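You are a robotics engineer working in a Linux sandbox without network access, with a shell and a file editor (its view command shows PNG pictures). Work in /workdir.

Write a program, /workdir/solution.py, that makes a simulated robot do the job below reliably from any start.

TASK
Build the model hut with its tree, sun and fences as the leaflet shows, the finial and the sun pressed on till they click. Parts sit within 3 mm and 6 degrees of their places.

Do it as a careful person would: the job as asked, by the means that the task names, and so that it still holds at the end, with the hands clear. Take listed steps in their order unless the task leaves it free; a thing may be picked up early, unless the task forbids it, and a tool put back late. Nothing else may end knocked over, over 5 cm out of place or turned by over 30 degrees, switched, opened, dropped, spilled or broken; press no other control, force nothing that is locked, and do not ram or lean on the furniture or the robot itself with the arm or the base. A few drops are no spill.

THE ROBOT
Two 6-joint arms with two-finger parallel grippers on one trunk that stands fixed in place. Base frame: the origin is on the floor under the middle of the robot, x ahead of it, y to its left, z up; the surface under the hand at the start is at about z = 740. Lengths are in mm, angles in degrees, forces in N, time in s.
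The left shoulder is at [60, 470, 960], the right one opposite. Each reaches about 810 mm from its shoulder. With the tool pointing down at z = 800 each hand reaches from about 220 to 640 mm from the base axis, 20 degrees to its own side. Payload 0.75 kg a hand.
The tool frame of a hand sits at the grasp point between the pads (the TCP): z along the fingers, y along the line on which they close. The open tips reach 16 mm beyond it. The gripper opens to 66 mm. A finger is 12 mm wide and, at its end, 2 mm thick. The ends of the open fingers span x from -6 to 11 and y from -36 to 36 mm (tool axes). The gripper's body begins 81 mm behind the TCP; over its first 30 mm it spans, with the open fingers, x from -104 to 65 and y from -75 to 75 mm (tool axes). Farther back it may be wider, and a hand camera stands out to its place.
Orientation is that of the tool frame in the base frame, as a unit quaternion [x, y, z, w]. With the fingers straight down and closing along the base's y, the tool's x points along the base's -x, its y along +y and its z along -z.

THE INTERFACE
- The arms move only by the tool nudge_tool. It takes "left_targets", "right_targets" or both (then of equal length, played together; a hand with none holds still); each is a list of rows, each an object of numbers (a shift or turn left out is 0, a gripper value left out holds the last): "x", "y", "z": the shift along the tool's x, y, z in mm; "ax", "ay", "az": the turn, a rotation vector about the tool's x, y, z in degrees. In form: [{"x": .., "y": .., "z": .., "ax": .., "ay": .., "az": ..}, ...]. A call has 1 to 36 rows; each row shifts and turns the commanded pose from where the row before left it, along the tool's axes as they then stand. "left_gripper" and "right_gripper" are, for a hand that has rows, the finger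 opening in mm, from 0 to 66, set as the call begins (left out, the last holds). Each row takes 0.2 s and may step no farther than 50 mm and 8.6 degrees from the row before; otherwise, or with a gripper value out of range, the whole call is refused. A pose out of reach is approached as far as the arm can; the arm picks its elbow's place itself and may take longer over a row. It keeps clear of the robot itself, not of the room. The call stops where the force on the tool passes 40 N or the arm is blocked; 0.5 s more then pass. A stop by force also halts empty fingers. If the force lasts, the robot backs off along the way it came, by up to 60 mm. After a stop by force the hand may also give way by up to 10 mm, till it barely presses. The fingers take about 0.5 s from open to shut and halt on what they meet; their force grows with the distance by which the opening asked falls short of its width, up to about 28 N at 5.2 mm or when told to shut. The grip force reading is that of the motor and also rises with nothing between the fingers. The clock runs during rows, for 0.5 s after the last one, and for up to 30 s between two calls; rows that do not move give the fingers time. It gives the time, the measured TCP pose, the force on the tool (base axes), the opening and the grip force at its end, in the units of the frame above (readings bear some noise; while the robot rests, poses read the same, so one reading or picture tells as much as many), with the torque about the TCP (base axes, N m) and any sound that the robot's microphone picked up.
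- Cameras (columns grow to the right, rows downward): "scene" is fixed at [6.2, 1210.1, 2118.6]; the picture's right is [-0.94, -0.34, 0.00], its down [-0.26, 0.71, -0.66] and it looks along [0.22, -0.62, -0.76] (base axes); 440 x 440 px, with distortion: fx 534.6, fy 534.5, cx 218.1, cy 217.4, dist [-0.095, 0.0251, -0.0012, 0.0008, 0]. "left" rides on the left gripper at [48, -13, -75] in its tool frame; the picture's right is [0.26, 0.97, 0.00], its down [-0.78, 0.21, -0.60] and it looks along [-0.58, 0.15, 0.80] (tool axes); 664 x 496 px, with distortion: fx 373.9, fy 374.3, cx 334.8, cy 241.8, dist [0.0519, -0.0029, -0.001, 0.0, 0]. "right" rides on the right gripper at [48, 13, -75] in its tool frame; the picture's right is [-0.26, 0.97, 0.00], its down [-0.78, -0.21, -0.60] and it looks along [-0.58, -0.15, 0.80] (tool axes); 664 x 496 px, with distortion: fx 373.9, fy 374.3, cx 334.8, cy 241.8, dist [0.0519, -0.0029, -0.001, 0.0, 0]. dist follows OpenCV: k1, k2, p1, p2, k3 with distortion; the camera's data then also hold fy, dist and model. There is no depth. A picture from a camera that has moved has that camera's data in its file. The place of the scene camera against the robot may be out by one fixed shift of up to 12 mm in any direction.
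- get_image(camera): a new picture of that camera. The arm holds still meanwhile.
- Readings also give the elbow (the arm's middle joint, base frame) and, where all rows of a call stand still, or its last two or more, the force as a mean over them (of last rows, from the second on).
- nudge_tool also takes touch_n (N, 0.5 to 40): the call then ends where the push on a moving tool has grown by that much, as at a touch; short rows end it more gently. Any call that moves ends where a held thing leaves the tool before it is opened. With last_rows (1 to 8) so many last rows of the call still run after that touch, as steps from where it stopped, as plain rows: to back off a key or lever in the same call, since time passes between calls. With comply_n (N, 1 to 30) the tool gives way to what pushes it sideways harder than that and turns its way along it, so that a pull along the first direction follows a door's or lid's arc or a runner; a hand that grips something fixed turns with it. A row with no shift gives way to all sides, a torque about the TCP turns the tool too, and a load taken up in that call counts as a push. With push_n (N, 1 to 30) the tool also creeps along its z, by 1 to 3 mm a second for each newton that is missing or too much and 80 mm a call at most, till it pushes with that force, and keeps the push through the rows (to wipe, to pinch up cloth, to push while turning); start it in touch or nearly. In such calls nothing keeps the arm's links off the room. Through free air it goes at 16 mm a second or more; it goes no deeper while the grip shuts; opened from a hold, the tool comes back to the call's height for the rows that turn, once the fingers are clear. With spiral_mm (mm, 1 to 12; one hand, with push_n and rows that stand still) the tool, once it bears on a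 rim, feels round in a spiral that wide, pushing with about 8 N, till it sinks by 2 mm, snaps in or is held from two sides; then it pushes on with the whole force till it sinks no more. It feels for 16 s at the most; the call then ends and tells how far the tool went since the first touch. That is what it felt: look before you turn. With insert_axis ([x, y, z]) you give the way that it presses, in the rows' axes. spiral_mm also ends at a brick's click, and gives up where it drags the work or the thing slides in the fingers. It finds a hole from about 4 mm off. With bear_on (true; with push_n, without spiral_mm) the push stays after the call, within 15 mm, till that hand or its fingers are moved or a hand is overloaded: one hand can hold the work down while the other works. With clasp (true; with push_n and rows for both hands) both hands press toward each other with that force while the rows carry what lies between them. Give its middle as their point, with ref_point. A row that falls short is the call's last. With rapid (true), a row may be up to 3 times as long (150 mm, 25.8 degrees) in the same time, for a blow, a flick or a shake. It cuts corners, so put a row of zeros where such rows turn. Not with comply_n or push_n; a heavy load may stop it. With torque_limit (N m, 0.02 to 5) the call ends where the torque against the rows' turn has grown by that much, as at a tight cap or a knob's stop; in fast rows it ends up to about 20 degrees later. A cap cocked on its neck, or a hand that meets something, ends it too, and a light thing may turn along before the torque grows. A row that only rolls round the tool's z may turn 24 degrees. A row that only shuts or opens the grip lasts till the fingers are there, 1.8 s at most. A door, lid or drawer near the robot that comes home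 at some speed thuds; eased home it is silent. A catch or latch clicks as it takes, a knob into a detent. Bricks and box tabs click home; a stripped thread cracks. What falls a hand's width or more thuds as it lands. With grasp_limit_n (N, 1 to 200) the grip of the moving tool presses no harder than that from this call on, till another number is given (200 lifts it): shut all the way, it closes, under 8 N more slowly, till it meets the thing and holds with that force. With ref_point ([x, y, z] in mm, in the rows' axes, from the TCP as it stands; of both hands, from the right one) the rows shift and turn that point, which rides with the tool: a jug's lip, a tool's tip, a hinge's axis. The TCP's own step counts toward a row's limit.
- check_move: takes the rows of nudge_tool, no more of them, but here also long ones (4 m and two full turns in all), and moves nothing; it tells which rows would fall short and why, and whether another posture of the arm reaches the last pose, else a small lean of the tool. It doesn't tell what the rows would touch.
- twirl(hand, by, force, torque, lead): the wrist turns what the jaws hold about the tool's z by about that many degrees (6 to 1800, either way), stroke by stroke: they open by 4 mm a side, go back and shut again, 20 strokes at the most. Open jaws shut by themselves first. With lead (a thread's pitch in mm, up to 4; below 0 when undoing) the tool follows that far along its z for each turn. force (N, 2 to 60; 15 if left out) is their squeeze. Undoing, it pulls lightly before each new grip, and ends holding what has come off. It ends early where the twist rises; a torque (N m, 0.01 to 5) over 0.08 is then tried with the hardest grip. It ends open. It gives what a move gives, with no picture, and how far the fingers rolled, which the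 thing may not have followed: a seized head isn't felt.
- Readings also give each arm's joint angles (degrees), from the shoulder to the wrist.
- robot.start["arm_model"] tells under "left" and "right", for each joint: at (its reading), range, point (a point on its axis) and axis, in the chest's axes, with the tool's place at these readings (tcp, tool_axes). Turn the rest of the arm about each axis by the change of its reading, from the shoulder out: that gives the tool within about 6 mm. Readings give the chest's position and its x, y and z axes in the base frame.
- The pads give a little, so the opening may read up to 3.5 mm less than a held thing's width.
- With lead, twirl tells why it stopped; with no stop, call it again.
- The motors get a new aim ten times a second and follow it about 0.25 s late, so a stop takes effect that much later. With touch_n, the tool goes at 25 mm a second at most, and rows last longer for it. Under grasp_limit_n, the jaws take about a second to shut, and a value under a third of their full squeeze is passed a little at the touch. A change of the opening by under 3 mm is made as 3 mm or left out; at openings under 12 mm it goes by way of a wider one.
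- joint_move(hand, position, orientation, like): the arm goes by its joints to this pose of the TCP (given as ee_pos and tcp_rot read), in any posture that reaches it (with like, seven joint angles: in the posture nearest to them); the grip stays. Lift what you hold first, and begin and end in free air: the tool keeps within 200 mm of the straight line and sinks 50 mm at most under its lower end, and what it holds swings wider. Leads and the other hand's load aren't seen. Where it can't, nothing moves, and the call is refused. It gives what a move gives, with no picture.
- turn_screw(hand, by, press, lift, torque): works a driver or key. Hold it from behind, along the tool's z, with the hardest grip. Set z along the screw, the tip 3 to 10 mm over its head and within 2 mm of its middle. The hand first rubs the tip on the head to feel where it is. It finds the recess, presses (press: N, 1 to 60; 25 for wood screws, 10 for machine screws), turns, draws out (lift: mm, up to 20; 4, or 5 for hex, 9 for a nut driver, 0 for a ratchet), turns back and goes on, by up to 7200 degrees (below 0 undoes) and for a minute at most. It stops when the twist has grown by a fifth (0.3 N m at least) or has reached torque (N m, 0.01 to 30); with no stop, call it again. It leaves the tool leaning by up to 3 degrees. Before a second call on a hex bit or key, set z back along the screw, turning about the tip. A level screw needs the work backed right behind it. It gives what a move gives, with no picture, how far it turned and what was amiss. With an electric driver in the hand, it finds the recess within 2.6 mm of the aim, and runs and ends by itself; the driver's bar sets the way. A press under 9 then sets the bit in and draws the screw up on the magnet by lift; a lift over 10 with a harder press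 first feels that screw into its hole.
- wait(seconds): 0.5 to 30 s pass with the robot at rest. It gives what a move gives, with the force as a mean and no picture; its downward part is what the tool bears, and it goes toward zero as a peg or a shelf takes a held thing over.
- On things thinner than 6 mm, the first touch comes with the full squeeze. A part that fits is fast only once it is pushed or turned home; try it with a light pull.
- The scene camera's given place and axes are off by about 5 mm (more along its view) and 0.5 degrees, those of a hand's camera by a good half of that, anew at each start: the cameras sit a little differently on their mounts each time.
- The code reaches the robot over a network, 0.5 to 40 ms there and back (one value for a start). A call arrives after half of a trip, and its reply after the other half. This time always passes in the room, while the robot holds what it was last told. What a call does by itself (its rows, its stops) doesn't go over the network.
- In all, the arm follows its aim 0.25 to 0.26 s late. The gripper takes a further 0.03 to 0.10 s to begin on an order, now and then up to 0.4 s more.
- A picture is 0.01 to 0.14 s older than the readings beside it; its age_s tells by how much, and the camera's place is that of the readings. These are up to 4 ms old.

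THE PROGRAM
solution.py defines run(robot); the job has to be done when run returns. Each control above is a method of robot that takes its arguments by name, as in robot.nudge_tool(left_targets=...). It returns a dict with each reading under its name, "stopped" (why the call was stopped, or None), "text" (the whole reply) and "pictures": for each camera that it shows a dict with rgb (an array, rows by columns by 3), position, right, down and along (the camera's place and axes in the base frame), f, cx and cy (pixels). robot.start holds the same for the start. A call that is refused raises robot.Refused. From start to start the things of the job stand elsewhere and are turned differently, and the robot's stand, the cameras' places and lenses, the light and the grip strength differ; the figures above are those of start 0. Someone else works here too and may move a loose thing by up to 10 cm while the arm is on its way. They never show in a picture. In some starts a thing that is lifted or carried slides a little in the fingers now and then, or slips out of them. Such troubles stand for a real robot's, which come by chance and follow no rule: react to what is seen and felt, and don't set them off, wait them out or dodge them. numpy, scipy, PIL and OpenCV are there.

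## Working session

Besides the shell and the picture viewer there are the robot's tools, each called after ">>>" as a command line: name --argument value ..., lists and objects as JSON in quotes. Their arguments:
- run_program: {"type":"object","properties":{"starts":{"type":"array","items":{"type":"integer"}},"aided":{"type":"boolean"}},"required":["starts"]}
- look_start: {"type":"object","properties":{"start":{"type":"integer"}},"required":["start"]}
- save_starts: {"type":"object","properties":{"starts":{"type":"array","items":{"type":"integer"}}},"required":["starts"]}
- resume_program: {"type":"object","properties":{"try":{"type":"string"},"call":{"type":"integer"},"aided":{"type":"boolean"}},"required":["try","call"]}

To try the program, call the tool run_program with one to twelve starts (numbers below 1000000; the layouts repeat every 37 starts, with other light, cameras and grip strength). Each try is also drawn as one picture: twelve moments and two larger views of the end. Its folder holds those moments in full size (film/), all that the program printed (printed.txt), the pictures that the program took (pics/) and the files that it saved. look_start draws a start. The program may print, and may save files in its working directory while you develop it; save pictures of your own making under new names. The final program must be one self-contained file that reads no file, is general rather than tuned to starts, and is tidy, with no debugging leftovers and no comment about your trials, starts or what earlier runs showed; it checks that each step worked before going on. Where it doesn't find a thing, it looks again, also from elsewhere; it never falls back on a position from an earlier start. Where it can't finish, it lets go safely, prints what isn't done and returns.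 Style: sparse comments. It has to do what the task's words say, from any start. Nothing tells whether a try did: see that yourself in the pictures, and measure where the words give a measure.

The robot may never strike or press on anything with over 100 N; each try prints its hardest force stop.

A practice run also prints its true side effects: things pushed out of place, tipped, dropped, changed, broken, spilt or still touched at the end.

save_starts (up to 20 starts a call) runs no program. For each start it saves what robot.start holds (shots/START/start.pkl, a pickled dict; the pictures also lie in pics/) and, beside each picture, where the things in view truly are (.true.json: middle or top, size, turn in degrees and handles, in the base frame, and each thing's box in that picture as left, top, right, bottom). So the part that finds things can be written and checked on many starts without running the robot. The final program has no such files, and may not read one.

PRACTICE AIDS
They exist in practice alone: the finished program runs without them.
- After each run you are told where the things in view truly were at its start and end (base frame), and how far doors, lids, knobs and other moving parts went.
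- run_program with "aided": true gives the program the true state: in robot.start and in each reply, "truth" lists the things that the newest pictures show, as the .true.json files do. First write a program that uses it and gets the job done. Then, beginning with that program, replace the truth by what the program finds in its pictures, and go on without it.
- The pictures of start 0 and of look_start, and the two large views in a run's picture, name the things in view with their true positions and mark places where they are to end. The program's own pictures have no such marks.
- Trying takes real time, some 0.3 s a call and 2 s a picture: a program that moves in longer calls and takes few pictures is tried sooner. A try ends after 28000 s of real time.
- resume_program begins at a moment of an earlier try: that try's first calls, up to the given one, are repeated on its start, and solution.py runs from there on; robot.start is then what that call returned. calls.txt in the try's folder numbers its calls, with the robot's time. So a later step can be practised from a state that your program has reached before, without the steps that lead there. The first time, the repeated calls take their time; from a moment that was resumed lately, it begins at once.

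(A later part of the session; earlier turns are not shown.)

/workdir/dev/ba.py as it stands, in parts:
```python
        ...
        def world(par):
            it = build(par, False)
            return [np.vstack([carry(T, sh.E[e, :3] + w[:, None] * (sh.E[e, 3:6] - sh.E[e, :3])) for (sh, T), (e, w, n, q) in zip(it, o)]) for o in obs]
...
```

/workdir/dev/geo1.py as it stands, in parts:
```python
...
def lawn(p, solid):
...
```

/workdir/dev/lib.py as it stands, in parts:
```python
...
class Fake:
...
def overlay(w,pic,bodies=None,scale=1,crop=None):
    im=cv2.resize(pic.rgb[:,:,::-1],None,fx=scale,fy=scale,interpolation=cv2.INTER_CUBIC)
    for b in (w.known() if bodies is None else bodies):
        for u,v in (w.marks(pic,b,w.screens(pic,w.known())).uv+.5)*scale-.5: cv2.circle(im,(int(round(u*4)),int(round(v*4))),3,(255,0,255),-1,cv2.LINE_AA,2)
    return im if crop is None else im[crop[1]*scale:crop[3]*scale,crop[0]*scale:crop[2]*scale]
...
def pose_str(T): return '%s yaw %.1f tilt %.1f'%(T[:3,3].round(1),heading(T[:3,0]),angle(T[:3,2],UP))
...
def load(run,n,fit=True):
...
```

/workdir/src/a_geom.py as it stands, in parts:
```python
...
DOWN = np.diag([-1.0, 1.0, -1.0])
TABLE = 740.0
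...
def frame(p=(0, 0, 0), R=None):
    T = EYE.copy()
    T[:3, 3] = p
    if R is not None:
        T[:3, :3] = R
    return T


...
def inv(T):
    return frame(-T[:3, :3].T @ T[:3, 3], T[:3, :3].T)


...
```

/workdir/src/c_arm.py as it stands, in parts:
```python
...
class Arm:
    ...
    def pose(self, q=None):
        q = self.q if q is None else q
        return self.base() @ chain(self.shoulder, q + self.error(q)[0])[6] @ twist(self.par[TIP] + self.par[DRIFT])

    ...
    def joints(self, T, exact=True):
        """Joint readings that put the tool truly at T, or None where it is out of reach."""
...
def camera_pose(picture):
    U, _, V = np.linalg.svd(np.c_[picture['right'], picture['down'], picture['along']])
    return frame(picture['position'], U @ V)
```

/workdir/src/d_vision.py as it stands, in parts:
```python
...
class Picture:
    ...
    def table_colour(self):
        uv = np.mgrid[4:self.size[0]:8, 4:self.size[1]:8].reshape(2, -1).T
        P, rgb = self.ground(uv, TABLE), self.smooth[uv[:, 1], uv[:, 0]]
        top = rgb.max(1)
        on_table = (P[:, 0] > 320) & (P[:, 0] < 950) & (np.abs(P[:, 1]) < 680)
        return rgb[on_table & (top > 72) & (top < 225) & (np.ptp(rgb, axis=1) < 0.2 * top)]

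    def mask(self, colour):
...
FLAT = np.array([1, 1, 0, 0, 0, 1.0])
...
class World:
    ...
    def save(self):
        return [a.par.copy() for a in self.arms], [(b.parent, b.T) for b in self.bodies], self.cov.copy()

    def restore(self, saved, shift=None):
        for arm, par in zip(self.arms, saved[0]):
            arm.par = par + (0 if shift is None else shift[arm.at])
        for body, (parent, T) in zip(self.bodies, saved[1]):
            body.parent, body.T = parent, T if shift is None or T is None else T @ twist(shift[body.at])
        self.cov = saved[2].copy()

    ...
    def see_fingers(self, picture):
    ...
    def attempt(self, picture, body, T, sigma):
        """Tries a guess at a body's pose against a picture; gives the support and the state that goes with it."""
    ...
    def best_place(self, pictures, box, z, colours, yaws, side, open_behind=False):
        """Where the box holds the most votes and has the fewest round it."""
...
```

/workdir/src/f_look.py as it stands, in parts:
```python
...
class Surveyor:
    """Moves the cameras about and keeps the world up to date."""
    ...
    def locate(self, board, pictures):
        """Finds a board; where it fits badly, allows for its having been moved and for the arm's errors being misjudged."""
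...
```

```bash
cd /workdir; cmp solution.py final_053.py && echo same; ls runs/053_start335 runs/053_start335/pics | head -80; cat src/f_look.py
```

```text
same
runs/053_start335:
calls.txt
film
film.png
pics
printed.txt
solution.py

runs/053_start335/pics:
000_left.json
000_left.png
000_right.json
000_right.png
000_scene.json
000_scene.png
006_left.json
006_left.png
009_left.json
009_left.png
013_left.json
013_left.png
016_left.json
016_left.png
020_left.json
020_left.png
024_left.json
024_left.png
030_right.json
030_right.png
034_right.json
034_right.png
038_right.json
038_right.png
041_right.json
041_right.png
045_right.json
045_right.png
049_right.json
049_right.png
055_left.json
055_left.png
059_left.json
059_left.png
062_left.json
062_left.png
066_left.json
066_left.png
069_left.json
069_left.png
073_left.json
073_left.png
079_right.json
079_right.png
083_right.json
083_right.png
087_right.json
087_right.png
090_right.json
090_right.png
094_right.json
094_right.png
100_left.json
100_left.png
103_left.json
103_left.png
107_left.json
107_left.png
110_left.json
110_left.png
114_left.json
114_left.png
117_left.json
117_left.png
123_right.json
123_right.png
127_right.json
127_right.png
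131_right.json
131_right.png
134_right.json


# ---------------------------------------------------------------- looking

CLEARLY = 0.75
NUDGED = FLAT * (0.4, 0.4, 0, 0, 0, 0.15)
SWAY, SHIFT = np.array([0.1, 0.1, 0, 0.35, 0.35, 0]), np.array([0.5, 0.5, 0, 0.1, 0.1, 0])
# Where each camera aims across the table, from how far, and with what tilt and roll.
OVERVIEW = {'left': [(70, 430, -5, 0), (70, 380, 0, -45), (240, 380, -20, 30),
                     (400, 400, -25, 0), (400, 380, -15, 60), (560, 380, -20, -40)],
            'right': [(70, 400, 10, 0), (70, 340, 25, 45), (-100, 380, -10, -30),
                      (-270, 400, -25, 0), (-270, 380, -15, -60), (-430, 380, -20, 40)]}


class Surveyor:
    """Moves the cameras about and keeps the world up to date."""

    def __init__(self, robot):
        self.robot, self.world = robot, World(robot)
        self.arms, self.lawn = self.world.arms, self.world.lawn
        self.rounds, self.random = 0, np.random.default_rng(1)

    def picture(self, arm):
        picture = Picture(arm, self.robot.get_image(camera=arm.side)['pictures'][arm.side])
        arm.q = picture.q
        return picture

    def travel(self, arm, q, gap=None):
        if not self.reaches(arm, q, gap):
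            self.park(arm.other)
            if not self.reaches(arm, q, gap):
                raise Trouble('no free way for the %s arm' % arm.side)

    def reaches(self, arm, q, gap=66):
        """Takes an arm to q if there is a way."""
        gap = None if arm.held else gap
        stations = q is not None and route(self.world, arm, q, max(gap or 0, arm.gap))
        if stations:
            arm.catch_up()
            self.checked(arm, arm.sweep(stations, gap=gap, rest=1))
        return bool(stations)

    def checked(self, arm, done):
        part = arm.held
        if part and arm.gap < 0.75 * arm.held_width - 1:
            arm.held = part.parent = part.T = None
            part.sure = False
            raise Trouble('the %s slipped out of the fingers' % part.kind.name)
        if not done:
            raise Trouble('the arm was stopped')

    def park(self, arm):
        """Takes an arm to its own side; the other one goes first where it is in the way."""
        for mover in (arm, arm.other, arm):
            q = mover.joints(frame((300, 470 * mover.sign, 1060), DOWN))
            if (norm(q - mover.q) < 8 or self.reaches(mover, q, None)) and mover is arm:
                return
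        raise Trouble('the %s arm cannot get out of the way' % arm.side)

    def overview(self, arm):
        """Pictures of an arm's half of the table, from other places each round."""
        self.park(arm.other)
        pictures, obstacles = [], Obstacles(self.world, arm, [arm.held])
        for view in OVERVIEW[arm.side]:
            for scatter in (self.rounds > 1, 0.5, 0, 1, 1.5, 2):
                x, y, distance, tilt, roll = (470, *view) + scatter * self.random.normal(0, (30, 25, 15, 5, 20))
                target = np.array([x, y, TABLE + 20])
                R = rz(heading(target - arm.shoulder)) @ ry(-tilt) @ DOWN @ rz(roll)
                gaze = unit(np.array([-0.5, 0.135 * arm.sign, 0.86]))
                q = arm.joints(frame(target - R @ (distance * gaze + arm.mount[:3, 3]), R))
                if q is not None and obstacles.gap(arm.laden_balls(q, 66)) > 22 and self.reaches(arm, q):
                    pictures.append(self.picture(arm))
                    break
        if len(pictures) < 2:
            raise Trouble('the %s hand cannot look round' % arm.side)
        greys = np.vstack([p.table_colour() for p in pictures])
        arm.balance = np.median(greys / greys[:, 1:2], 0).astype(np.float32)
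        for picture in pictures[:3]:
            self.world.see_fingers(picture)
        return pictures

    def fit_board(self, board, pictures):
        """Fits a board to the pictures, the clearest first; gives their support, from the least up."""
        world, saved = self.world, self.world.save()

        def trial(picture):
            support = world.update(picture, [board]).get(board, 0)
            world.restore(saved)
            return support

        return np.sort([world.update(p, [board]).get(board, 0) for p in sorted(pictures, key=trial, reverse=True)])

    def locate(self, board, pictures):
        """Finds a board; where it fits badly, allows for its having been moved and for the arm's errors being misjudged."""
        world = self.world
        if board.T is not None:
            world.loosen(board, 2 * NUDGED)
        saved, best = world.save(), (-1,)
        for keep, search in itertools.product((1, 0) if board is self.lawn else (1,), (False, True)):
            world.fade(pictures[0].arm, LINKAGE, keep)
            if search:
                world.find_board(board, pictures)
            support = self.fit_board(board, pictures)
            if support[-2:].mean() > best[0] + 0.05:
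                best = support[-2:].mean(), support[-1], world.save()
            world.restore(saved)
            if best[0] > board.kind.seen + 0.13:
                break
        if best[1] >= board.kind.seen:
            world.restore(best[2])
        elif board is self.lawn or board.T is None:
            raise Trouble('the %s is not in sight' % board.kind.name)

    def confirm(self, part, pictures):
        """Tells whether the pictures agree with a part being where it is taken to be."""
        world, support = self.world, []
        for picture in pictures:
            saved = world.save()
            world.loosen(part, SETTLED)
            support += world.align(picture, [part]).values()
            world.restore(saved)
        return not support or np.sort(support)[-2:].mean() > part.kind.seen

    def survey(self):
        """Looks over the whole table, and closely at each part that is not where it is taken to be."""
        world, pictures = self.world, []
        self.rounds += 1
        self.park(self.arms[1])
        for arm in self.free_arms():
            taken = self.overview(arm)
            self.locate(self.lawn, taken[:3])
            self.locate(world.trays[arm.side], taken[1:])
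            pictures += taken
        if world.leaflet is None:
            world.find_leaflet(pictures)
            for part, (_, side, at, yaw) in zip(world.parts, PACKING):
                world.put(part, world.trays[side].pose() @ frame(at, rz(yaw)), POCKET if at[2] else LOOSE, world.trays[side])
                part.sure = True
        checked = [arm.held for arm in self.arms]
        while due := [part for part in world.parts if part not in checked and not world.covered(part)]:
            checked += due
            missing = [part for part in due if not (part.sure and self.confirm(part, pictures))]
            for part in missing:
                part.sure = False
            for part in sorted(missing, key=lambda p: -p.shape.radius):
                self.search(part, pictures)

    def search(self, part, pictures):
        world = self.world
        leads = likely_places(world, pictures, part)
        if part.T is not None and all(norm(part.middle() - place) > 25 for place in leads[:2]):
            leads.insert(0 if part in world.filled.values() else 1, part.middle())
        if any(self.examine(part, place) for place in leads):
            world.filled = {seat: other for seat, other in world.filled.items() if other is not part}
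        elif part in world.filled.values():
            part.sure = True

    def views(self, arm, place, distance, count, ignore=(), toward=0):
        """Pictures of a place from several sides, by choice looking toward a direction."""
        pictures, ways, liked = [], [], toward + self.random.normal(0, 0.3, 3) * (self.rounds > 1)

        def wish(way):
            return abs(way[2] - 0.8) + way @ liked + sum(4 * max(0, 1 - angle(way, w) / 65) for w in ways)

        for _ in range(count):
            q = viewpoint(self.world, arm, place, distance, wish, ignore)
            if q is None:
                break
            ways.append(unit(carry(arm.pose(q), arm.mount[:3, 3]) - place))
            if self.reaches(arm, q):
                pictures.append(self.picture(arm))
                self.world.update(pictures[-1], self.world.boards)
        return pictures

    def free_arms(self):
        """The arms whose cameras no load blocks."""
        return [arm for arm in self.arms if not arm.held]

    def nearest_arm(self, place):
        arm = min(self.free_arms(), key=lambda a: norm(a.shoulder - place))
        self.park(arm.other)
        return arm

    def examine(self, part, place):
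        pictures = self.views(self.nearest_arm(place), place, 170 + part.shape.radius, 3, [part])
        part.sure = False
        for _ in range(1 + (part.kind is SUN)):  # Glare can hide its flat face until its outline is known.
            part.sure = len(pictures) > 1 and identify(self.world, pictures, part, place)
        return part.sure

    def refit(self, pictures, part, sigma, axes=None, seat=None):
        """Fits a part and those that carry its seat, allowing for wider shifts if need be; gives the part's support."""
        world, saved = self.world, self.world.save()
        others = world.neighbours(seat) if seat else []
        stacks = [[world.filled[s] for s in world.stack(SEATS[k]) if s is not seat] for k in (seat.on if seat else ())]
        riding = [part] * bool(seat and seat.over_peg and part.parent is self.lawn)
        watched, weak, trials = [part] + [stack[-1] for stack in stacks], [], []

        def trial(widening, by_edges=None):
            world.loosen(part, (widening if part in weak else 1) * sigma, axes)
            for board in world.boards:
                world.loosen(board, min(widening, 2.5) * NUDGED)
            for other in others:
                world.loosen(other, 0.4 * SETTLED)
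            for foot, *above in stacks:
                scale = min(widening, 3 if foot.kind.turns else 7) if set(weak) & {foot, *above, *riding} else 1
                world.loosen(foot, scale * (SHIFT if foot.kind is LARGE_ROOF else SWAY), along=above + riding)
            results = [world.update(p, [*world.boards, part, *others], by_edges) for p in pictures]
            support = {b: [r[b] for r in results if b in r] or [int(b is not part)] for b in watched}
            score = np.mean([np.mean(s) for s in support.values()]) - 0.01 * widening - 0.03 * bool(by_edges)
            trials.append((score, support, world.save()))
            world.restore(saved)
            return min(support[part])

        for widening in (1, 4, 10):
            if trial(widening) < (CLEARLY if weak or part.parent not in self.arms else 0.9):
                trial(widening, part)
            _, support, state = max(trials, key=lambda t: t[0])
            weak += [b for b in watched if widening == 1 and min(support[b]) < CLEARLY]
            if not weak or widening > 1 and all(np.mean(s) > CLEARLY for s in support.values()):
                break
        world.restore(state)
        return np.mean(support[part])
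```

View /workdir/runs/053_start335/film.png

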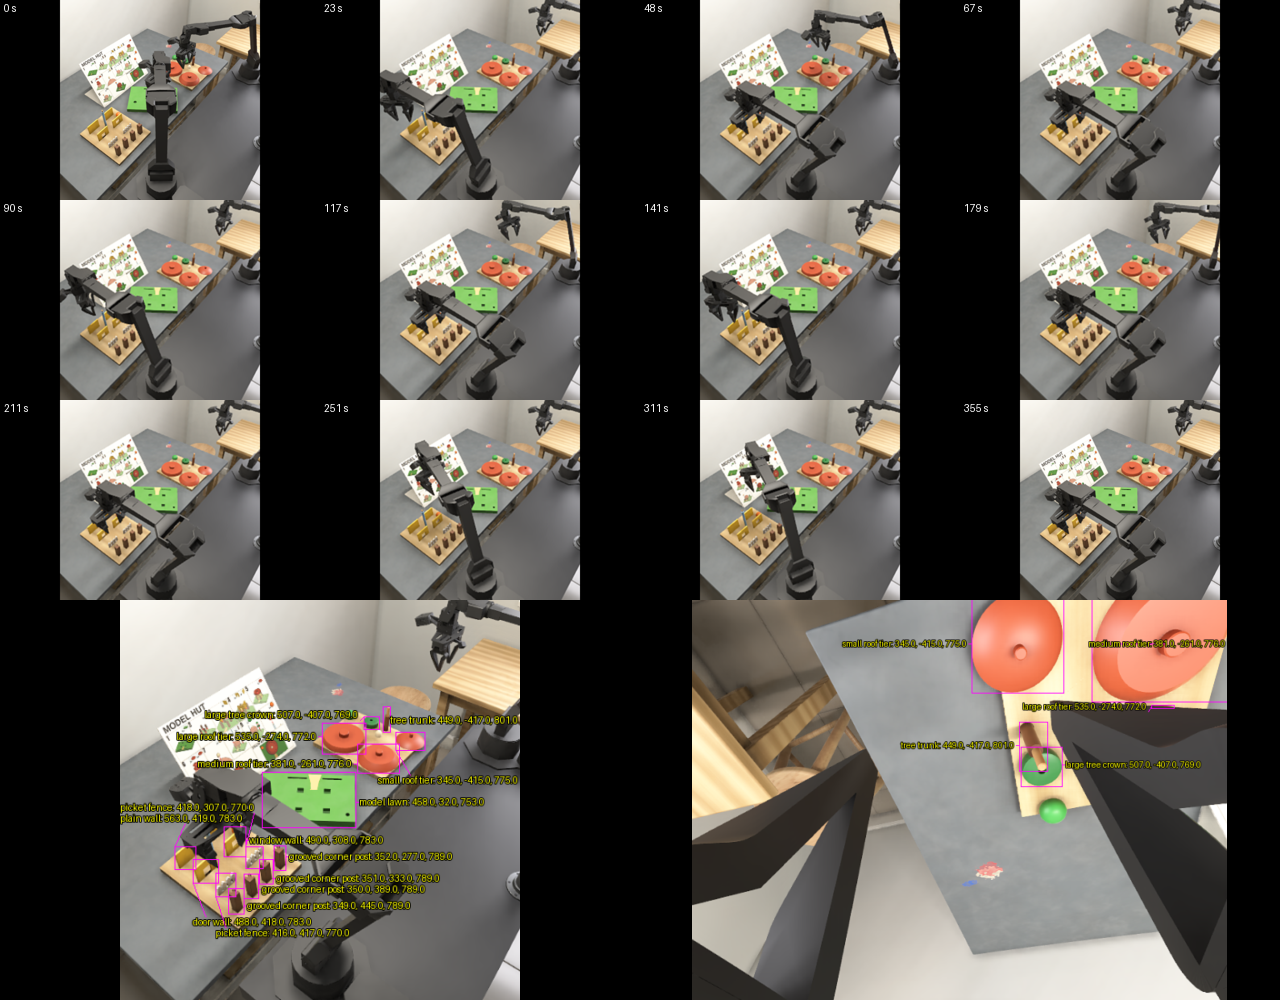

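```bash
cd /workdir; cat src/d_vision.py; cat runs/053_start335/pics/030_right.json; ls runs/053_start335/pics | grep png | tr '\n' ' '; head -c 1500 runs/053_start335/calls.txt
```

```text
# ---------------------------------------------------------------- pictures

# Hue from and to, saturation from and to, brightness from and to (the table being 1).
COLOURS = {'lawn': [(75, 113, 0.28, 1, 0.15, 9)],
           'leaf': [(110, 160, 0.22, 1, 0.15, 9)],
           'green': [(70, 165, 0.15, 1, 0.08, 9)],
           'red': [(-12, 19, 0.22, 1, 0.4, 9)],
           'brown': [(8, 29, 0.27, 0.9, 0.17, 1.6)],
           'olive': [(0, 68, 0.25, 0.9, 0.15, 1.3)],
           'orange': [(14, 34, 0.52, 1, 0.7, 9), (8, 32, 0.72, 1, 0.2, 9)],
           'wood': [(26, 60, 0.24, 0.58, 0.6, 9)],
           'yellow': [(34, 66, 0.53, 1, 0.3, 9), (49, 66, 0.33, 1, 1.3, 9)],
           'blue': [(170, 222, 0.11, 0.7, 0.3, 9)],
           'white': [(-60, 300, 0, 0.17, 1.15, 9)],
           'pale': [(-60, 300, 0, 0.24, 0.6, 9)],
           'cream': [(15, 75, 0.07, 0.33, 0.8, 9), (-60, 300, 0, 0.1, 1.3, 9)],
           'ivory': [(10, 80, 0.05, 0.5, 0.35, 9)],
           'black': [(-60, 300, 0, 0.4, 0, 0.62)]}
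# Shade and the lawn's glow shift the colour of a part.
TINTED = {'brown': 'olive', 'white': 'pale', 'cream': 'ivory', 'leaf': 'green'}


class Picture:
    def __init__(self, arm, data):
        self.arm, self.rgb, self.gap = arm, data['rgb'], arm.gap
        self.q = solve(arm.shoulder, camera_pose(data) @ inv(arm.mount))
        self.smooth = cv2.GaussianBlur(self.rgb.astype(np.float32), (0, 0), 0.6)
        self.focal = np.array([data['f'], data.get('fy', data['f'])])
        self.centre = np.array([data['cx'], data['cy']])
        self.distortion = np.array(data.get('dist', [0] * 5), float)
        self.size = np.array(self.rgb.shape[1::-1])
        self.hsv, self.masks = None, {}

    def pose(self):
        return self.arm.pose(self.q) @ self.arm.eye()

    def pixels(self, P):
        z = np.maximum(P[:, 2], 1)
        x, y = P[:, 0] / z, P[:, 1] / z
        r2 = np.minimum(x * x + y * y, 2.5)
        k1, k2, p1, p2, _ = self.distortion
        k = 1 + r2 * (k1 + k2 * r2)
        return np.c_[x * k + 2 * p1 * x * y + p2 * (r2 + 2 * x * x),
                     y * k + p1 * (r2 + 2 * y * y) + 2 * p2 * x * y] * self.focal + self.centre

    def project(self, P):
        return self.pixels(carry(inv(self.pose()), P))

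    def inside(self, uv, margin=4):
        return ((uv > margin) & (uv < self.size - 1 - margin)).all(1)

    def ground(self, uv, z):
        K = np.array([[self.focal[0], 0, self.centre[0]], [0, self.focal[1], self.centre[1]], [0, 0, 1]])
        flat = cv2.undistortPoints(np.asarray(uv, float).reshape(-1, 1, 2), K, self.distortion).reshape(-1, 2)
        T = self.pose()
        rays = level(flat, 1) @ T[:3, :3].T
        return T[:3, 3] + rays * ((z - T[2, 3]) / np.minimum(rays[:, 2], -1e-3))[:, None]

    def table_colour(self):
        uv = np.mgrid[4:self.size[0]:8, 4:self.size[1]:8].reshape(2, -1).T
        P, rgb = self.ground(uv, TABLE), self.smooth[uv[:, 1], uv[:, 0]]
        top = rgb.max(1)
        on_table = (P[:, 0] > 320) & (P[:, 0] < 950) & (np.abs(P[:, 1]) < 680)
        return rgb[on_table & (top > 72) & (top < 225) & (np.ptp(rgb, axis=1) < 0.2 * top)]

    def mask(self, colour):
        if self.hsv is None:
            table = self.table_colour()
            grey = np.median(table[:, 1]) if len(table) > 150 else 130
            self.hsv = cv2.cvtColor(cv2.GaussianBlur(self.smooth, (0, 0), 0.6)
                                    / self.arm.balance / np.float32(np.clip(grey, 100, 190)), cv2.COLOR_RGB2HSV)
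            self.hsv[..., 0] = (self.hsv[..., 0] + 60) % 360 - 60
        if colour not in self.masks:
            boxes = np.array(COLOURS[colour], float)
            self.masks[colour] = np.max([cv2.inRange(self.hsv, box[::2].copy(), box[1::2].copy()) for box in boxes], 0) // 255
            if colour == 'cream':  # It differs from the trays only by being paler than what is round it.
                saturation = self.hsv[..., 1]
                around = cv2.medianBlur(np.uint8(255 * np.where(self.hsv[..., 0] < 22, 0, saturation).clip(0, 1)), 101) / 255
                self.masks[colour] &= saturation < np.maximum(around - 0.04, 0.22)
        return self.masks[colour]

    def outlines(self, shape, T):
        """The convex outline of each block of a shape, in pixels."""
        T = inv(self.pose()) @ T
        blocks = [carry(T, P) for P in shape.corners]
        return [cv2.convexHull(self.pixels(P[P[:, 2] > 10]).astype(np.float32))[:, 0] for P in blocks if (P[:, 2] > 10).sum() > 2]

    def fingers(self):
        eye = inv(self.arm.eye())
        return [(FINGERS[side], eye @ frame((0, side * self.gap / 2, 0))) for side in (-1, 1)]

    def profiles(self, image, uv, normal, offsets):
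        along = np.c_[-normal[:, 1], normal[:, 0]]
        return sum(cv2.remap(image, ((uv + k * along)[:, None] + offsets[None, :, None] * normal[:, None]).astype(np.float32),
                             None, cv2.INTER_CUBIC, borderMode=cv2.BORDER_REPLICATE) for k in (-1, 0, 1)) / 3

    def sharp_edges(self, marks, reach):
        """For each mark, how far along its normal the nearest strong edge lies (nan for none)."""
        offsets = np.arange(-reach - 1, reach + 1.01, 0.5)
        colour = self.profiles(self.smooth, marks.uv, marks.normal, offsets)
        change = colour[:, 2:] - colour[:, :-2]
        strength = np.where((marks.kind == RIM)[:, None] & (change.sum(2) > 0), 0, norm(change))
        offsets, middle = offsets[1:-1], strength[:, 1:-1]
        peak = (middle >= strength[:, :-2]) & (middle > strength[:, 2:]) & (middle > 5)
        score = np.where(peak, middle ** 0.7 * np.exp(-0.5 * (offsets[1:-1] / (0.7 * reach)) ** 2), 0)
        k, i = score.argmax(1) + 1, np.arange(len(score))
        a, b, c = strength[i, k - 1], strength[i, k], strength[i, k + 1]
        return np.where(score.max(1) > 0, offsets[k] + 0.25 * (a - c) / np.minimum(a - 2 * b + c, -1e-6), np.nan)

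    def colour_edges(self, marks, colour, reach):
        """The same for the place where the colour ends, which can be told from much farther off."""
        offsets = np.arange(-int(reach) - 3.5, int(reach) + 4)
        total = np.cumsum(self.profiles(self.mask(colour).astype(np.float32), marks.uv, marks.normal, offsets), 1)
        drop = (2 * total[:, 3:-3] - total[:, :-6] - total[:, 6:]) / 3
        offsets = offsets[3:-3] + 0.5
        score = np.where(drop > 0.55, drop * np.exp(-0.5 * (offsets / (0.8 * reach)) ** 2), 0)
        return np.where((score.max(1) > 0) & marks.outline & marks.painted, offsets[score.argmax(1)], np.nan)

    def colour_shift(self, marks, colour, reach):
        """The same by the one shift of all marks that best puts the colour inside them."""
        used = marks.outline & marks.painted
        if used.sum() < 8:
            return np.full(marks.count, np.nan)
        uv, normal = (v[used][::1 + used.sum() // 120] for v in (marks.uv, marks.normal))
        depth = np.clip(0.07 * np.sqrt(np.abs(np.linalg.eigvalsh(np.cov(uv.T))[0])), 1.5, 7)
        soft = cv2.GaussianBlur(self.mask(colour).astype(np.float32), (0, 0), depth * 0.7)
        steps = np.linspace(-reach, reach, 2 * int(reach / max(2, depth / 2)) + 1)
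        shifts = np.array(list(itertools.product(steps, steps)))
        inner, outer = (cv2.remap(soft, ((uv + k * normal)[None] + shifts[:, None]).astype(np.float32), None, cv2.INTER_LINEAR,
                                  borderMode=cv2.BORDER_REPLICATE) for k in (-depth, depth))
        score = (inner - outer).mean(1) * np.exp(-0.3 * (norm(shifts) / reach) ** 2)
        return marks.normal @ shifts[score.argmax()] if score.max() > 0.1 else np.full(marks.count, np.nan)

    def edge_shift(self, marks, T, cov):
        """The same, whatever the colour, by the one move of the shape at T that best lays its marks on edges."""
        local, normal = (v[::1 + marks.count // 150] for v in (marks.local, marks.normal))
        rng, best = np.random.default_rng(0), np.zeros(6)
        for share, blur in ((1.3, 2.5), (0.5, 1.5), (0.2, 1), (0.1, 1)):
            moves = np.vstack([best, best + share * rng.multivariate_normal(np.zeros(6), cov, 800, check_valid='ignore')])
            P = local + moves[:, None, :3] + np.cross(moves[:, None, 3:] * DEG, local)
            uv = self.project(carry(T, P.reshape(-1, 3))).reshape(len(moves), -1, 2)
            soft = cv2.GaussianBlur(self.smooth, (0, 0), blur / 2)
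            inner, outer = (cv2.remap(soft, (uv + k * normal).astype(np.float32), None, cv2.INTER_LINEAR,
                                      borderMode=cv2.BORDER_REPLICATE) for k in (-blur, blur))
            best = moves[np.minimum(norm(inner - outer), 20).mean(1).argmax()]
        return marks.rows @ best


class Marks:
    """Points along the edges of a shape that a picture should show; T takes the shape into the camera's frame."""

    def __init__(self, picture, shape, T, screens, floor=-np.inf, spacing=4):
        E = shape.edges
        to_eye = unit(inv(T)[:3, 3] - E[:, :3])
        f1, f2 = (to_eye * E[:, 6:9]).sum(1), (to_eye * E[:, 9:12]).sum(1)
        outline = ((f1 > 0) != (f2 > 0)) & (E[:, 12] != RIM)
        shown = np.where(E[:, 12] == RIM, f1 > 0.15, outline | ((E[:, 12] == CREASE) & (f1 > 0)))
        e = np.flatnonzero(shown & (E[:, :3] @ T[2, :3] + T[2, 3] > 15) & (E[:, 3:6] @ T[2, :3] + T[2, 3] > 15))
        length = np.minimum(norm(picture.pixels(carry(T, E[e, :3])) - picture.pixels(carry(T, E[e, 3:6]))), 600) + 1e-9
        total = np.r_[0, np.cumsum(length)]
        at = np.arange(spacing / 2, total[-1], spacing)
        k = np.searchsorted(total, at) - 1
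        share, e, length = (at - total[k]) / length[k], e[k], length[k]
        local = E[e, :3] + share[:, None] * (E[e, 3:6] - E[e, :3])
        both = E[e, 6:9] + E[e, 9:12]
        grazing = unit(np.cross(E[e, 3:6] - E[e, :3], inv(T)[:3, 3] - local))
        outward = np.where(outline[e, None], grazing * np.sign((grazing * both).sum(1, keepdims=True)), unit(both))
        rounding = shape.bevel * (E[e, 12:13] == CREASE)
        local = local + rounding * (outward - 2 * both / np.maximum((both * both).sum(1, keepdims=True), 0.5))
        P = carry(T, local)
        uv = picture.pixels(P)
        keep = picture.inside(uv) & (local[:, 2] > floor) & ((length < 12) | (np.minimum(share, 1 - share) * length > 1.5))
        for screen, S in screens:
            if keep.any():
                back = inv(S)
                keep[keep] = ~screen.hides(back[:3, 3], carry(back, P[keep]))
        e, P, self.local, self.uv = e[keep], P[keep], local[keep], uv[keep]
        self.scale = picture.focal[0] / P[:, 2]
        self.kind, self.outline, self.painted = E[e, 12], outline[e], E[e, 13] > 0
        self.blur = np.where(self.outline | (self.kind == RIM), 0.08, 0.1 + 0.45 * shape.bevel) * self.scale
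        gradient = np.stack([(picture.pixels(P + 0.01 * T[:3, k]) - self.uv) / 0.01 for k in range(3)], 2)
        along = unit(np.einsum('nij,nj->ni', gradient, E[e, 3:6] - E[e, :3]))
        normal = np.c_[along[:, 1], -along[:, 0]]
        outward = np.where((self.kind == RIM)[:, None], E[e, 9:12], E[e, 6:9] + E[e, 9:12])
        self.normal = normal * np.where(np.einsum('ni,nij,nj->n', normal, gradient, outward) < 0, -1, 1)[:, None]
        pull = np.einsum('ni,nij->nj', self.normal, gradient)
        self.rows = np.c_[pull, np.cross(self.local, pull) * DEG]
        self.count = len(e)
        self.alone = np.ones(len(e), bool)

    def support(self, picture, colour, stacked=False):
        """How well the picture bears the marks out, from 0 to 1; a stacked part may blend into the one below."""
        hit = np.abs(picture.sharp_edges(self, 3)) < np.maximum(1, 0.25 * self.scale + self.blur)
        inner, outer = ((self.uv + k * self.normal).round().astype(int).T[::-1] for k in (-2.5, 2.5))
        weight = np.where(self.outline | (self.kind == RIM), 1, 0.3) * np.where(self.alone, 1, 0.2)
        weight = weight * np.where(picture.mask('black')[tuple(outer)] & self.outline, 0.4, 1)
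        weight = weight * np.where(picture.mask(colour)[tuple(outer)] & ~hit & stacked, 0.4, 1)
        paint = picture.mask(TINTED.get(colour, colour))[tuple(inner)][self.outline & self.painted]
        return np.average(hit, weights=weight) * (min(1, 0.3 + 1.4 * paint.mean()) if len(paint) > 8 else 1)


def single_out(all_marks):
    """Flags the marks that have another edge so near that the two could be mixed up."""
    uv, normal, outline = (np.concatenate([getattr(m, name) for m in all_marks]) for name in ('uv', 'normal', 'outline'))
    owner = np.concatenate([np.full(m.count, k) for k, m in enumerate(all_marks)])
    pairs = cKDTree(uv).query_pairs(3.6, output_type='ndarray')
    i, j = np.r_[pairs, pairs[:, ::-1]].T
    beside = np.abs(((uv[j] - uv[i]) * normal[i]).sum(1)) > 0.9
    alone = np.ones(len(uv), bool)
    alone[i[(owner[i] != owner[j]) | (beside & (outline[j] | ~outline[i]))]] = False
    for k, marks in enumerate(all_marks):
        marks.alone = alone[owner == k]


# ---------------------------------------------------------------- the world

FLAT = np.array([1, 1, 0, 0, 0, 1.0])
BLENDING = (MEDIUM_ROOF, SMALL_ROOF, SMALL_CROWN)
MODEL_ERROR = np.diag(np.r_[[0.1] * 3, [0.06] * 3] ** 2)


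class Body:
    def __init__(self, kind, at=None, parent=None, T=None):
        self.kind, self.shape, self.at, self.parent, self.T = kind, kind.shape, at, parent, T
        self.sure = False

    def pose(self):
        return self.T if self.parent is None else self.parent.pose() @ self.T

    def middle(self):
        return carry(self.pose(), self.shape.middle)

    def misfit(self, T):
        """How far the body is from a pose, as a share of the 3 mm and 6 degrees that are allowed."""
        off = inv(T) @ self.pose()
        turned_by = min(norm(rotvec((off @ spin)[:3, :3])) for spin in self.kind.spins) if self.kind.turns else angle(off[:3, 2], UP)
        return max(norm(carry(off, self.shape.middle) - self.shape.middle) / 3, turned_by / 6)

    def jacobian(self, size):
        J = np.zeros((6, size)) if self.parent is None else self.parent.jacobian(size)
        if self.at:
            J[:, self.at] += adjoint(self.pose())
        return J


class World:
    """A Kalman filter over the errors of both arms and the poses of all things, fed with edges from pictures."""

    def __init__(self, robot):
        n = len(ARM_SIGMA)
        self.arms = [Arm(side, robot, slice(k * n, (k + 1) * n)) for k, side in enumerate(('left', 'right'))]
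        self.arms[0].other, self.arms[1].other = self.arms[1], self.arms[0]
        kinds = [LAWN, TRAY, TRAY] + [entry[0] for entry in PACKING]
        self.bodies = [Body(kind, slice(2 * n + 6 * k, 2 * n + 6 * k + 6)) for k, kind in enumerate(kinds)]
        self.lawn, self.parts = self.bodies[0], self.bodies[3:]
        self.trays = {'left': self.bodies[1], 'right': self.bodies[2]}
        self.size = 2 * n + 6 * len(kinds)
        self.cov = np.diag(np.r_[ARM_SIGMA, ARM_SIGMA, np.zeros(6 * len(kinds))] ** 2)
< truncated lines 259-278 >
...n [part for other, part in self.filled.items() if other is not seat and norm((other.T - seat.T)[:2, 3]) < 95]

    def seat_pose(self, seat):
        """Where a seat is, going by the tops of the parts that carry it."""
        lawn = self.lawn.pose()
        if not seat.on:
            return lawn @ seat.T
        planned, found = [], []
        for k, carrier in zip(seat.on, self.carriers(seat)):
            top = (0, 0, carrier.shape.points[:, 2].max())
            planned.append(carry(SEATS[k].T, top))
            found.append(carry(inv(lawn) @ carrier.pose(), top))
        shift = np.mean(found, 0) - np.mean(planned, 0)
        yaw = wrap(heading(found[1] - found[0]) - heading(planned[1] - planned[0])) if len(seat.on) == 2 else 0
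        return lawn @ frame(shift) @ seat.T @ turn(rz(yaw))

    def homes(self, part):
        """The free pockets and seats that could hold a part, each with the board that it belongs to."""
        homes = [(self.trays[tray].pose() @ frame(at, rz(yaw)), self.trays[tray])
                 for kind, tray, at, yaw in PACKING if kind is part.kind and at[2]]
        homes += [(self.seat_pose(seat), self.lawn) for seat in SEATS if seat.kind is part.kind and all(self.carriers(seat))]
        twins = [b for b in self.parts if b.sure and b is not part and b.kind is part.kind]
        return [(T, board) for T, board in homes if not any(b.misfit(T) < 2 for b in twins)]

    def put(self, body, T, sigma, parent=None, axes=None):
        """Sets a body's pose afresh; sigma is about its own axes, or about those of the frame axes."""
        body.parent, body.T = parent, T if parent is None else inv(parent.pose()) @ T
        self.cov[body.at, :] = self.cov[:, body.at] = 0
        self.loosen(body, sigma, axes)

    def loosen(self, body, sigma, axes=None, along=()):
        """Allows for an unknown shift of a body, which takes the bodies in along with it."""
        A, axes = np.zeros((self.size, 6)), body.pose() if axes is None else axes
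        for b in (body, *along):
            A[b.at] = adjoint(inv(b.pose()) @ axes) * sigma
        self.cov += A @ A.T

    def respin(self, body, spin):
        """Turns a body's axes by a spin that leaves its looks the same."""
        body.T = body.T @ spin
        A = np.eye(self.size)
        A[body.at, body.at] = adjoint(inv(spin))
        self.cov = A @ self.cov @ A.T

    def spread(self, body, other=None):
        """Standard deviations of a body's pose in its own axes, against another body or arm."""
        J = body.jacobian(self.size) - (0 if other is None else other.jacobian(self.size))
        J = adjoint(inv(body.pose())) @ J
        return np.sqrt(np.maximum(np.diag(J @ self.cov @ J.T), 0))

    def save(self):
        return [a.par.copy() for a in self.arms], [(b.parent, b.T) for b in self.bodies], self.cov.copy()

    def restore(self, saved, shift=None):
        for arm, par in zip(self.arms, saved[0]):
            arm.par = par + (0 if shift is None else shift[arm.at])
        for body, (parent, T) in zip(self.bodies, saved[1]):
            body.parent, body.T = parent, T if shift is None or T is None else T @ twist(shift[body.at])
        self.cov = saved[2].copy()

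    def fade(self, arm, errors, keep):
        """Keeps only a share of what is known about some of an arm's errors."""
        at = slice(arm.at.start + errors.start, arm.at.start + errors.stop)
        self.cov[at, :] *= keep
        self.cov[:, at] *= keep
        self.cov[at, at] += np.diag((1 - keep ** 2) * ARM_SIGMA[errors] ** 2)
        arm.par[errors] *= keep

    def drift(self, arm, q):
        self.fade(arm, DRIFT, math.exp(-norm(q - arm.seen_from) / 30))
        arm.seen_from = q

    def screens(self, picture, bodies):
        back = inv(picture.pose())
        shapes = [(b.shape, b.pose()) for b in self.known() if b.sure or b in self.boards or b in bodies]
        return [(shape, back @ T) for shape, T in shapes + picture.arm.other.shapes()] + picture.fingers()

    def marks(self, picture, body, screens):
        T = inv(picture.pose()) @ body.pose()
        direction = unit(carry(T, body.shape.middle))
        half = math.asin(min(1, body.shape.radius / norm(carry(T, body.shape.middle)))) / DEG
        near = []
        for shape, S in screens:
            middle = carry(S, shape.middle)
            if norm(middle) < shape.radius or angle(middle, direction) < half + math.asin(shape.radius / norm(middle)) / DEG:
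                near.append((shape, S))
        sunk = -body.T[2, 3] if body.parent in self.boards else 0
        return Marks(picture, body.shape, T, near if body.at else [], sunk + 3 if sunk > 5 else -np.inf)

    def sightings(self, picture, bodies):
        arm = picture.arm
        camera = arm.jacobian(self.size, picture.q)
        camera[:, arm.at.start + MOUNT.start:arm.at.start + MOUNT.stop] = adjoint(picture.pose())
        screens = self.screens(picture, bodies)
        found = [(body, self.marks(picture, body, screens)) for body in bodies]
        found = [(body, marks) for body, marks in found if marks.count >= 10]
        if found:
            single_out([marks for _, marks in found])
        return [(body, marks, adjoint(inv(body.pose())) @ (body.jacobian(self.size) - camera)) for body, marks in found]

    def align(self, picture, bodies, by_edges=None):
        saved, shift, gain = self.save(), np.zeros(self.size), np.eye(self.size)
        doubt = {}
        for body, marks, J in self.sightings(picture, bodies):
            doubt[body] = 3 * np.percentile(np.sqrt(np.abs((marks.rows @ (J @ self.cov @ J.T) * marks.rows).sum(1))), 80)
        widest = max(doubt.values(), default=0)
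        for limit in (70, 20, 13, 9, 6, 4, 3, 2, 2):
            if not doubt or (widest < 9 if limit == 70 else limit > max(4, widest / 2)):
                continue
            terms = []
            for body, marks, J in self.sightings(picture, doubt):
                reach = max(2, min(4 if body is by_edges else limit, limit, math.ceil(doubt[body])))
                if body is by_edges and limit == 70:
                    offset = picture.edge_shift(marks, body.pose(), J @ self.cov @ J.T)
                elif reach <= 4:
                    offset = np.where(marks.alone, picture.sharp_edges(marks, reach), np.nan)
                elif limit == 70:
                    offset, reach = picture.colour_shift(marks, body.shape.colour, reach), max(5, reach / 2)
                else:
                    offset = picture.colour_edges(marks, body.shape.colour, reach)
                found = np.isfinite(offset)
                terms.append((marks.rows[found], offset[found] + marks.rows[found] @ (J @ shift), J, reach, marks.blur[found]))
            for scale in (1, 0.5, 0.25, 0.25):
                H, g = np.zeros((self.size, self.size)), np.zeros(self.size)
                for rows, offset, J, reach, blur in terms:
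                    miss = (offset - rows @ (J @ shift)) / np.hypot(scale * reach, blur)
                    weight = 1 / (1 + miss ** 2) / (max(0.6, reach / 2.5) ** 2 + 4 * blur ** 2)
                    h = rows.T @ (rows * weight[:, None])
                    soften = np.linalg.inv(np.eye(6) + h @ MODEL_ERROR)
                    H += J.T @ soften @ h @ J
                    g += J.T @ soften @ rows.T @ (weight * offset)
                gain = np.eye(self.size) + saved[2] @ H
                shift = np.linalg.solve(gain, saved[2] @ g)
            self.restore(saved, shift)
        cov = np.linalg.solve(gain, saved[2])
        self.cov = (cov + cov.T) / 2
        return {body: marks.support(picture, body.shape.colour, body.parent is self.lawn and body.kind in BLENDING)
                for body, marks, _ in self.sightings(picture, doubt)}

    def update(self, picture, bodies, by_edges=None):
        """Fits the bodies to the picture, leaving out those that it does not bear out; gives each one's support."""
        self.drift(picture.arm, picture.q)
        self.drift(picture.arm.other, picture.arm.other.q)
        saved, bodies, support = self.save(), [b for b in bodies if b.T is not None], {}
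        while bodies:
            result = self.align(picture, bodies, by_edges)
            support.update(result)
            good = [b for b in result if result[b] >= b.kind.seen]
            if len(good) == len(result):
                break
            self.restore(saved)
            bodies = good
        return support

    def see_fingers(self, picture):
        arm = picture.arm
        now, arm.q = arm.q, picture.q
        fingers = [Body(Kind('finger', FINGERS[side], 1), None, arm, frame((0, side * picture.gap / 2, 0))) for side in (-1, 1)]
        saved = self.save()
        good = min(self.align(picture, fingers).values(), default=0) > 0.85
        if not good:
            self.restore(saved)
        arm.q = now
        return good

    def attempt(self, picture, body, T, sigma):
        """Tries a guess at a body's pose against a picture; gives the support and the state that goes with it."""
        saved = self.save()
        self.put(body, T, sigma)
        support = self.align(picture, [body]).get(body, 0)
        result = self.save()
        self.restore(saved)
        return support, result

    def plan_view(self, pictures, z, colours):
        """Votes of the pictures over a 4 mm grid at height z: the sum of the weights of the colours seen there."""
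        grid = np.mgrid[150:800:4, -800:800:4]
        P, votes, count = level(grid.reshape(2, -1).T, z), 0, 1e-3
        for picture in pictures:
            uv = picture.project(P).round().astype(int)
            inside = picture.inside(uv, 0)
            u, v = uv[inside].T
            vote, seen = np.zeros((2, len(P)))
            seen[inside] = 1 - picture.mask('black')[v, u]
            vote[inside] = sum(weight * picture.mask(colour)[v, u].astype(float) for colour, weight in colours.items()) - 1
            votes, count = votes + vote * seen, count + seen
        return (votes / count).reshape(grid.shape[1:]).astype(np.float32), grid

    def best_place(self, pictures, box, z, colours, yaws, side, open_behind=False):
        """Where the box holds the most votes and has the fewest round it."""
        votes, grid = self.plan_view(pictures, z, colours)
        patch = np.mgrid[-248:249:4, -248:249:4].transpose(1, 2, 0)
        best = (-np.inf,)
        for yaw in yaws:
            local = patch @ rz(yaw)[:2, :2]
            outside = np.maximum(box[:2] - local, local - box[2:]).max(2)
            border = (outside < 24) & ((local[..., 0] < box[2]) | (not open_behind))
            template = np.where(outside < 0, 1, np.where(border, -1, 0)).astype(np.float32)
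            score = cv2.filter2D(votes, -1, template, borderType=cv2.BORDER_CONSTANT) - 1e4 * (grid[1] * side < 0)
            at = np.unravel_index(score.argmax(), score.shape)
            best = max(best, (score[at], grid[0][at], grid[1][at], yaw))
        return frame((best[1], best[2], z), rz(best[3]))

    def find_board(self, board, pictures):
        if board is self.lawn:
            search = TABLE + 26, {'lawn': 2}, range(0, 180, 5), 0
        else:
            colours = {'wood': 2, 'yellow': 1.2, 'red': 1.2, 'leaf': 1.2, 'brown': 0.6}
            search = TABLE + 18, colours, range(-30, 31, 3), pictures[0].arm.sign
        half = board.shape.points.max(0)[:2]
        place = self.best_place(pictures, np.r_[-half, half], *search)
        guesses = [place, place @ turn(rz(180))] if board is self.lawn else [place]
        doubt = 8 + 3 * self.spread(Body(board.kind, None, pictures[0].arm, EYE))[3:].max()
        results = [self.attempt(picture, board, T, FLAT * (doubt, doubt, 0, 0, 0, 4)) for T in guesses for picture in pictures
                   if picture.inside(picture.project(T[None, :3, 3]), 20).all() and (board.T is None or T[:3, 0] @ board.T[:3, 0] > 0)]
        support, state = max(results, key=lambda r: r[0], default=(0, None))
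        if support >= board.kind.seen:
            self.restore(state)

    def find_leaflet(self, pictures):
        front_strip = np.array([0, -216, 24, 216])
        self.leaflet = LEAFLET, self.best_place(pictures, front_strip, TABLE, {'white': 2}, range(-20, 21, 2), 0, True)
{"position": [271.2, -100.7, 1060.0], "right": [-0.6154, 0.7872, 0.0385], "down": [0.5636, 0.4053, 0.7197], "along": [0.551, 0.4647, -0.6932], "f": 373.9, "cx": 334.8, "cy": 241.8, "fy": 374.3, "dist": [0.0519, -0.0029, -0.001, 0.0, 0], "model": "radial", "age_s": 0.043}000_left.png 000_right.png 000_scene.png 006_left.png 009_left.png 013_left.png 016_left.png 020_left.png 024_left.png 030_right.png 034_right.png 038_right.png 041_right.png 045_right.png 049_right.png 055_left.png 059_left.png 062_left.png 066_left.png 069_left.png 073_left.png 079_right.png 083_right.png 087_right.png 090_right.png 094_right.png 100_left.png 103_left.png 107_left.png 110_left.png 114_left.png 117_left.png 123_right.png 127_right.png 131_right.png 134_right.png 137_right.png 141_right.png 146_left.png 150_left.png 153_left.png 156_left.png 160_left.png 163_left.png 169_right.png 172_right.png 175_right.png 179_right.png 182_right.png 188_left.png 191_left.png 194_left.png 198_left.png 201_left.png 204_left.png 210_right.png 213_right.png 216_right.png 220_right.png 223_right.png 226_right.png 232_left.png 235_left.png 239_left.png 242_left.png 245_left.png 248_left.png 254_right.png 257_right.png 260_right.png 263_right.png 267_right.png 270_right.png 1 0.8 s joint_move
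2 4.1 s nudge_tool
3 4.9 s joint_move
4 7.4 s nudge_tool
5 7.5 s get_image
6 8.2 s joint_move
7 11.0 s nudge_tool
8 11.0 s get_image
9 11.8 s joint_move
10 15.5 s nudge_tool
11 15.6 s get_image
12 16.3 s joint_move
13 18.9 s nudge_tool
14 18.9 s get_image
15 19.7 s joint_move
16 23.0 s nudge_tool
17 23.0 s get_image
18 23.8 s joint_move
19 28.6 s nudge_tool
20 28.6 s get_image
21 32.0 s joint_move
22 34.9 s nudge_tool
23 35.7 s joint_move
24 39.2 s nudge_tool
25 39.3 s get_image
26 40.0 s joint_move
27 42.8 s nudge_tool
28 42.8 s get_image
29 43.6 s joint_move
30 47.5 s nudge_tool
31 47.6 s get_image
32 48.4 s joint_move
33 51.3 s nudge_tool
34 51.3 s get_image
35 52.1 s joint_move
36 55.9 s nudge_tool
37 55.9 s get_image
38 56.7 s joint_move
39 61.4 s nudge_tool
40 61.5 s get_image
41 63.8 s joint_move
42 66.6 s nudge_tool
43 67.3 s joint_move
44 70.5 s nudge_tool
45 70.5 s get_image
46 71.3 s joint_move
47 73.6 s nudge_tool
48 73.6 s get_image
49 74.4 s joint_move
50 77.8 s nudge_tool
51 77.8 s get_image
52 78.6 s joint_move
53 80.9 s nudge_tool
54 80.9 s get_image
55 81.7 s joint_move
56 84.0 s nudge_tool
57 84.1 s get_image
58 84.8 s joint_move
59 89.6 s nudge_tool
60 89.6 s get_image
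61 91.4 s joint_move
62 94.1 s nudge_tool
63 94.9 s joint_move
64 98.6 s nudge_tool
65 98.7 s get_image
66 99.5 s joint_move
67 103.2 s nudge_tool
68 103.2 s get_image
69 104.0 s joint_move
70 109.3 s nudge_tool
71 109.4 s get_image
72 110.2 s joint_move
73 112.3 s nudge_t
```

```bash
cd /workdir; cat dev/mont.py; cat > dev/replay.py <<'EOF'
from lib import *
import json
def data(f):
    d=json.load(open(f[:-4]+'.json')); d['rgb']=cv2.imread(f)[:,:,::-1].copy(); return d
def world_of(run):
    P='/workdir/runs/%s/pics/'%run
    pics={s:data(P+'000_%s.png'%s) for s in ('left','right')}
    st={'pictures':pics}
    for s,y in (('left',-13),('right',13)):
        R=np.c_[(0.26*(1 if s=='left' else -1),0.97,0),(-0.78,0.21*(1 if s=='left' else -1),-0.6),(-0.58,0.15*(1 if s=='left' else -1),0.8)]
        U,_,V=np.linalg.svd(R)
        M=MOUNTS[s]
        T=camera_pose(pics[s])@inv(M)
        st[s+'_ee_pos']=T[:3,3]; st[s+'_tcp_rot']=Rotation.from_matrix(T[:3,:3]).as_quat(); st[s+'_finger_gap']=65.9
    S=Surveyor(Fake(st)); return S,P
_w,_=load('052_start130',5,False); MOUNTS={a.side:a.mount for a in _w.arms}
def rounds(P):
    fs=sorted(f for f in glob.glob(P+'*.png') if '000_' not in f and 'scene' not in f)
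    return [list(g) for k,g in itertools.groupby(fs,key=lambda f:f.split('_')[-1])]
def taken(S,fs):
    arm=S.arms['right' in os.path.basename(fs[0])]
    arm.other.q=arm.other.joints(frame((300,470*arm.other.sign,1060),DOWN))
    ps=[Picture(arm,data(f)) for f in fs]; arm.q=ps[-1].q
    greys=np.vstack([p.table_colour() for p in ps]); arm.balance=np.median(greys/greys[:,1:2],0).astype(np.float32)
    for p in ps[:3]: S.world.see_fingers(p)
    return arm,ps
EOF
cat > dev/a_tmp.py <<'EOF'
from replay import *
S,P=world_of('053_start335'); w=S.world
R=rounds(P)
for fs in R[:2]:
    arm,ps=taken(S,fs); print(arm.side,arm.balance)
    S.locate(S.lawn,ps[:3]); print('lawn',pose_str(S.lawn.pose()),arm.par[:6])
    try: S.locate(w.trays[arm.side],ps[1:]); print('tray',pose_str(w.trays[arm.side].pose()))
    except Trouble as e: print(e)
board=w.trays['right']; half=np.array([150,125.])
place=w.best_place(ps[1:],np.r_[-half,half],TABLE+18,{'wood': 2, 'yellow': 1.2, 'red': 1.2, 'leaf': 1.2, 'brown': 0.6},range(-30,31,3),-1)
print(pose_str(place))
ims=[]
for p in ps:
    s,st=w.attempt(p,board,place,FLAT*(10,10,0,0,0,4)); sv=w.save(); w.restore(st); print(round(s,2),pose_str(board.pose()))
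    ims.append(overlay(w,p,[board,w.lawn])); w.restore(sv)
cv2.imwrite('/workdir/v/a.png',np.vstack([np.hstack(ims[:3]),np.hstack(ims[3:6])]))
cv2.imwrite('/workdir/v/b.png',np.vstack([np.hstack([p.mask('wood')*255 for p in ps[k:k+3]]) for k in (0,3)])[::2,::2])
EOF
cd dev; python a_tmp.py
```

```text
import sys,pickle,numpy as np,cv2
def mont(ims,cols,out,scale=1):
    h=max(i.shape[0] for i in ims);w=max(i.shape[1] for i in ims)
    ims=[np.pad(i,((0,h-i.shape[0]),(0,w-i.shape[1]),(0,0))) for i in ims]
    while len(ims)%cols: ims.append(np.zeros_like(ims[0]))
    M=np.vstack([np.hstack(ims[i:i+cols]) for i in range(0,len(ims),cols)])
    if scale!=1: M=cv2.resize(M,None,fx=scale,fy=scale,interpolation=cv2.INTER_CUBIC if scale>1 else cv2.INTER_AREA)
    assert cv2.imwrite('/workdir/'+out,M)
if __name__=='__main__':
    L=pickle.load(open(sys.argv[1]+'/log.pkl','rb'))
    if len(sys.argv)==2:
        print([(i,e['tag']) for i,e in enumerate(L)]); sys.exit()
    ims=[]
    for i in sys.argv[2].split(','):
        im=L[int(i)]['pic']['rgb'][:,:,::-1].copy(); cv2.putText(im,i,(5,20),0,0.7,(0,0,255),2); ims.append(im)
    mont(ims,int(sys.argv[3]) if len(sys.argv)>3 else 3,'v/a.png',float(sys.argv[4]) if len(sys.argv)>4 else 1)
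left [0.98 1.   0.98]
lawn [452.4  29.8 766. ] yaw 35.2 tilt 0.0 [-0.41  0.43 -0.22  0.64  1.69  0.57]
tray [453.5 360.6 758. ] yaw 0.8 tilt 0.0
right [1.   1.   0.98]
lawn [453.4  32.4 766. ] yaw 35.4 tilt 0.0 [-1.08 -0.77  0.28  3.53  1.23 -2.52]
the tray is not in sight
[ 458. -316.  758.] yaw 3.0 tilt 0.0
0.52 [ 452.7 -315.7  758. ] yaw 2.0 tilt 0.0
0 [ 458. -316.  758.] yaw 3.0 tilt 0.0
0.44 [ 451.8 -316.   758. ] yaw -1.5 tilt 0.0
0.12 [ 453.1 -325.   758. ] yaw 3.7 tilt 0.0
0.13 [ 448.2 -315.9  758. ] yaw 1.8 tilt 0.0
0.11 [ 453.9 -324.3  758. ] yaw 3.1 tilt 0.0
```

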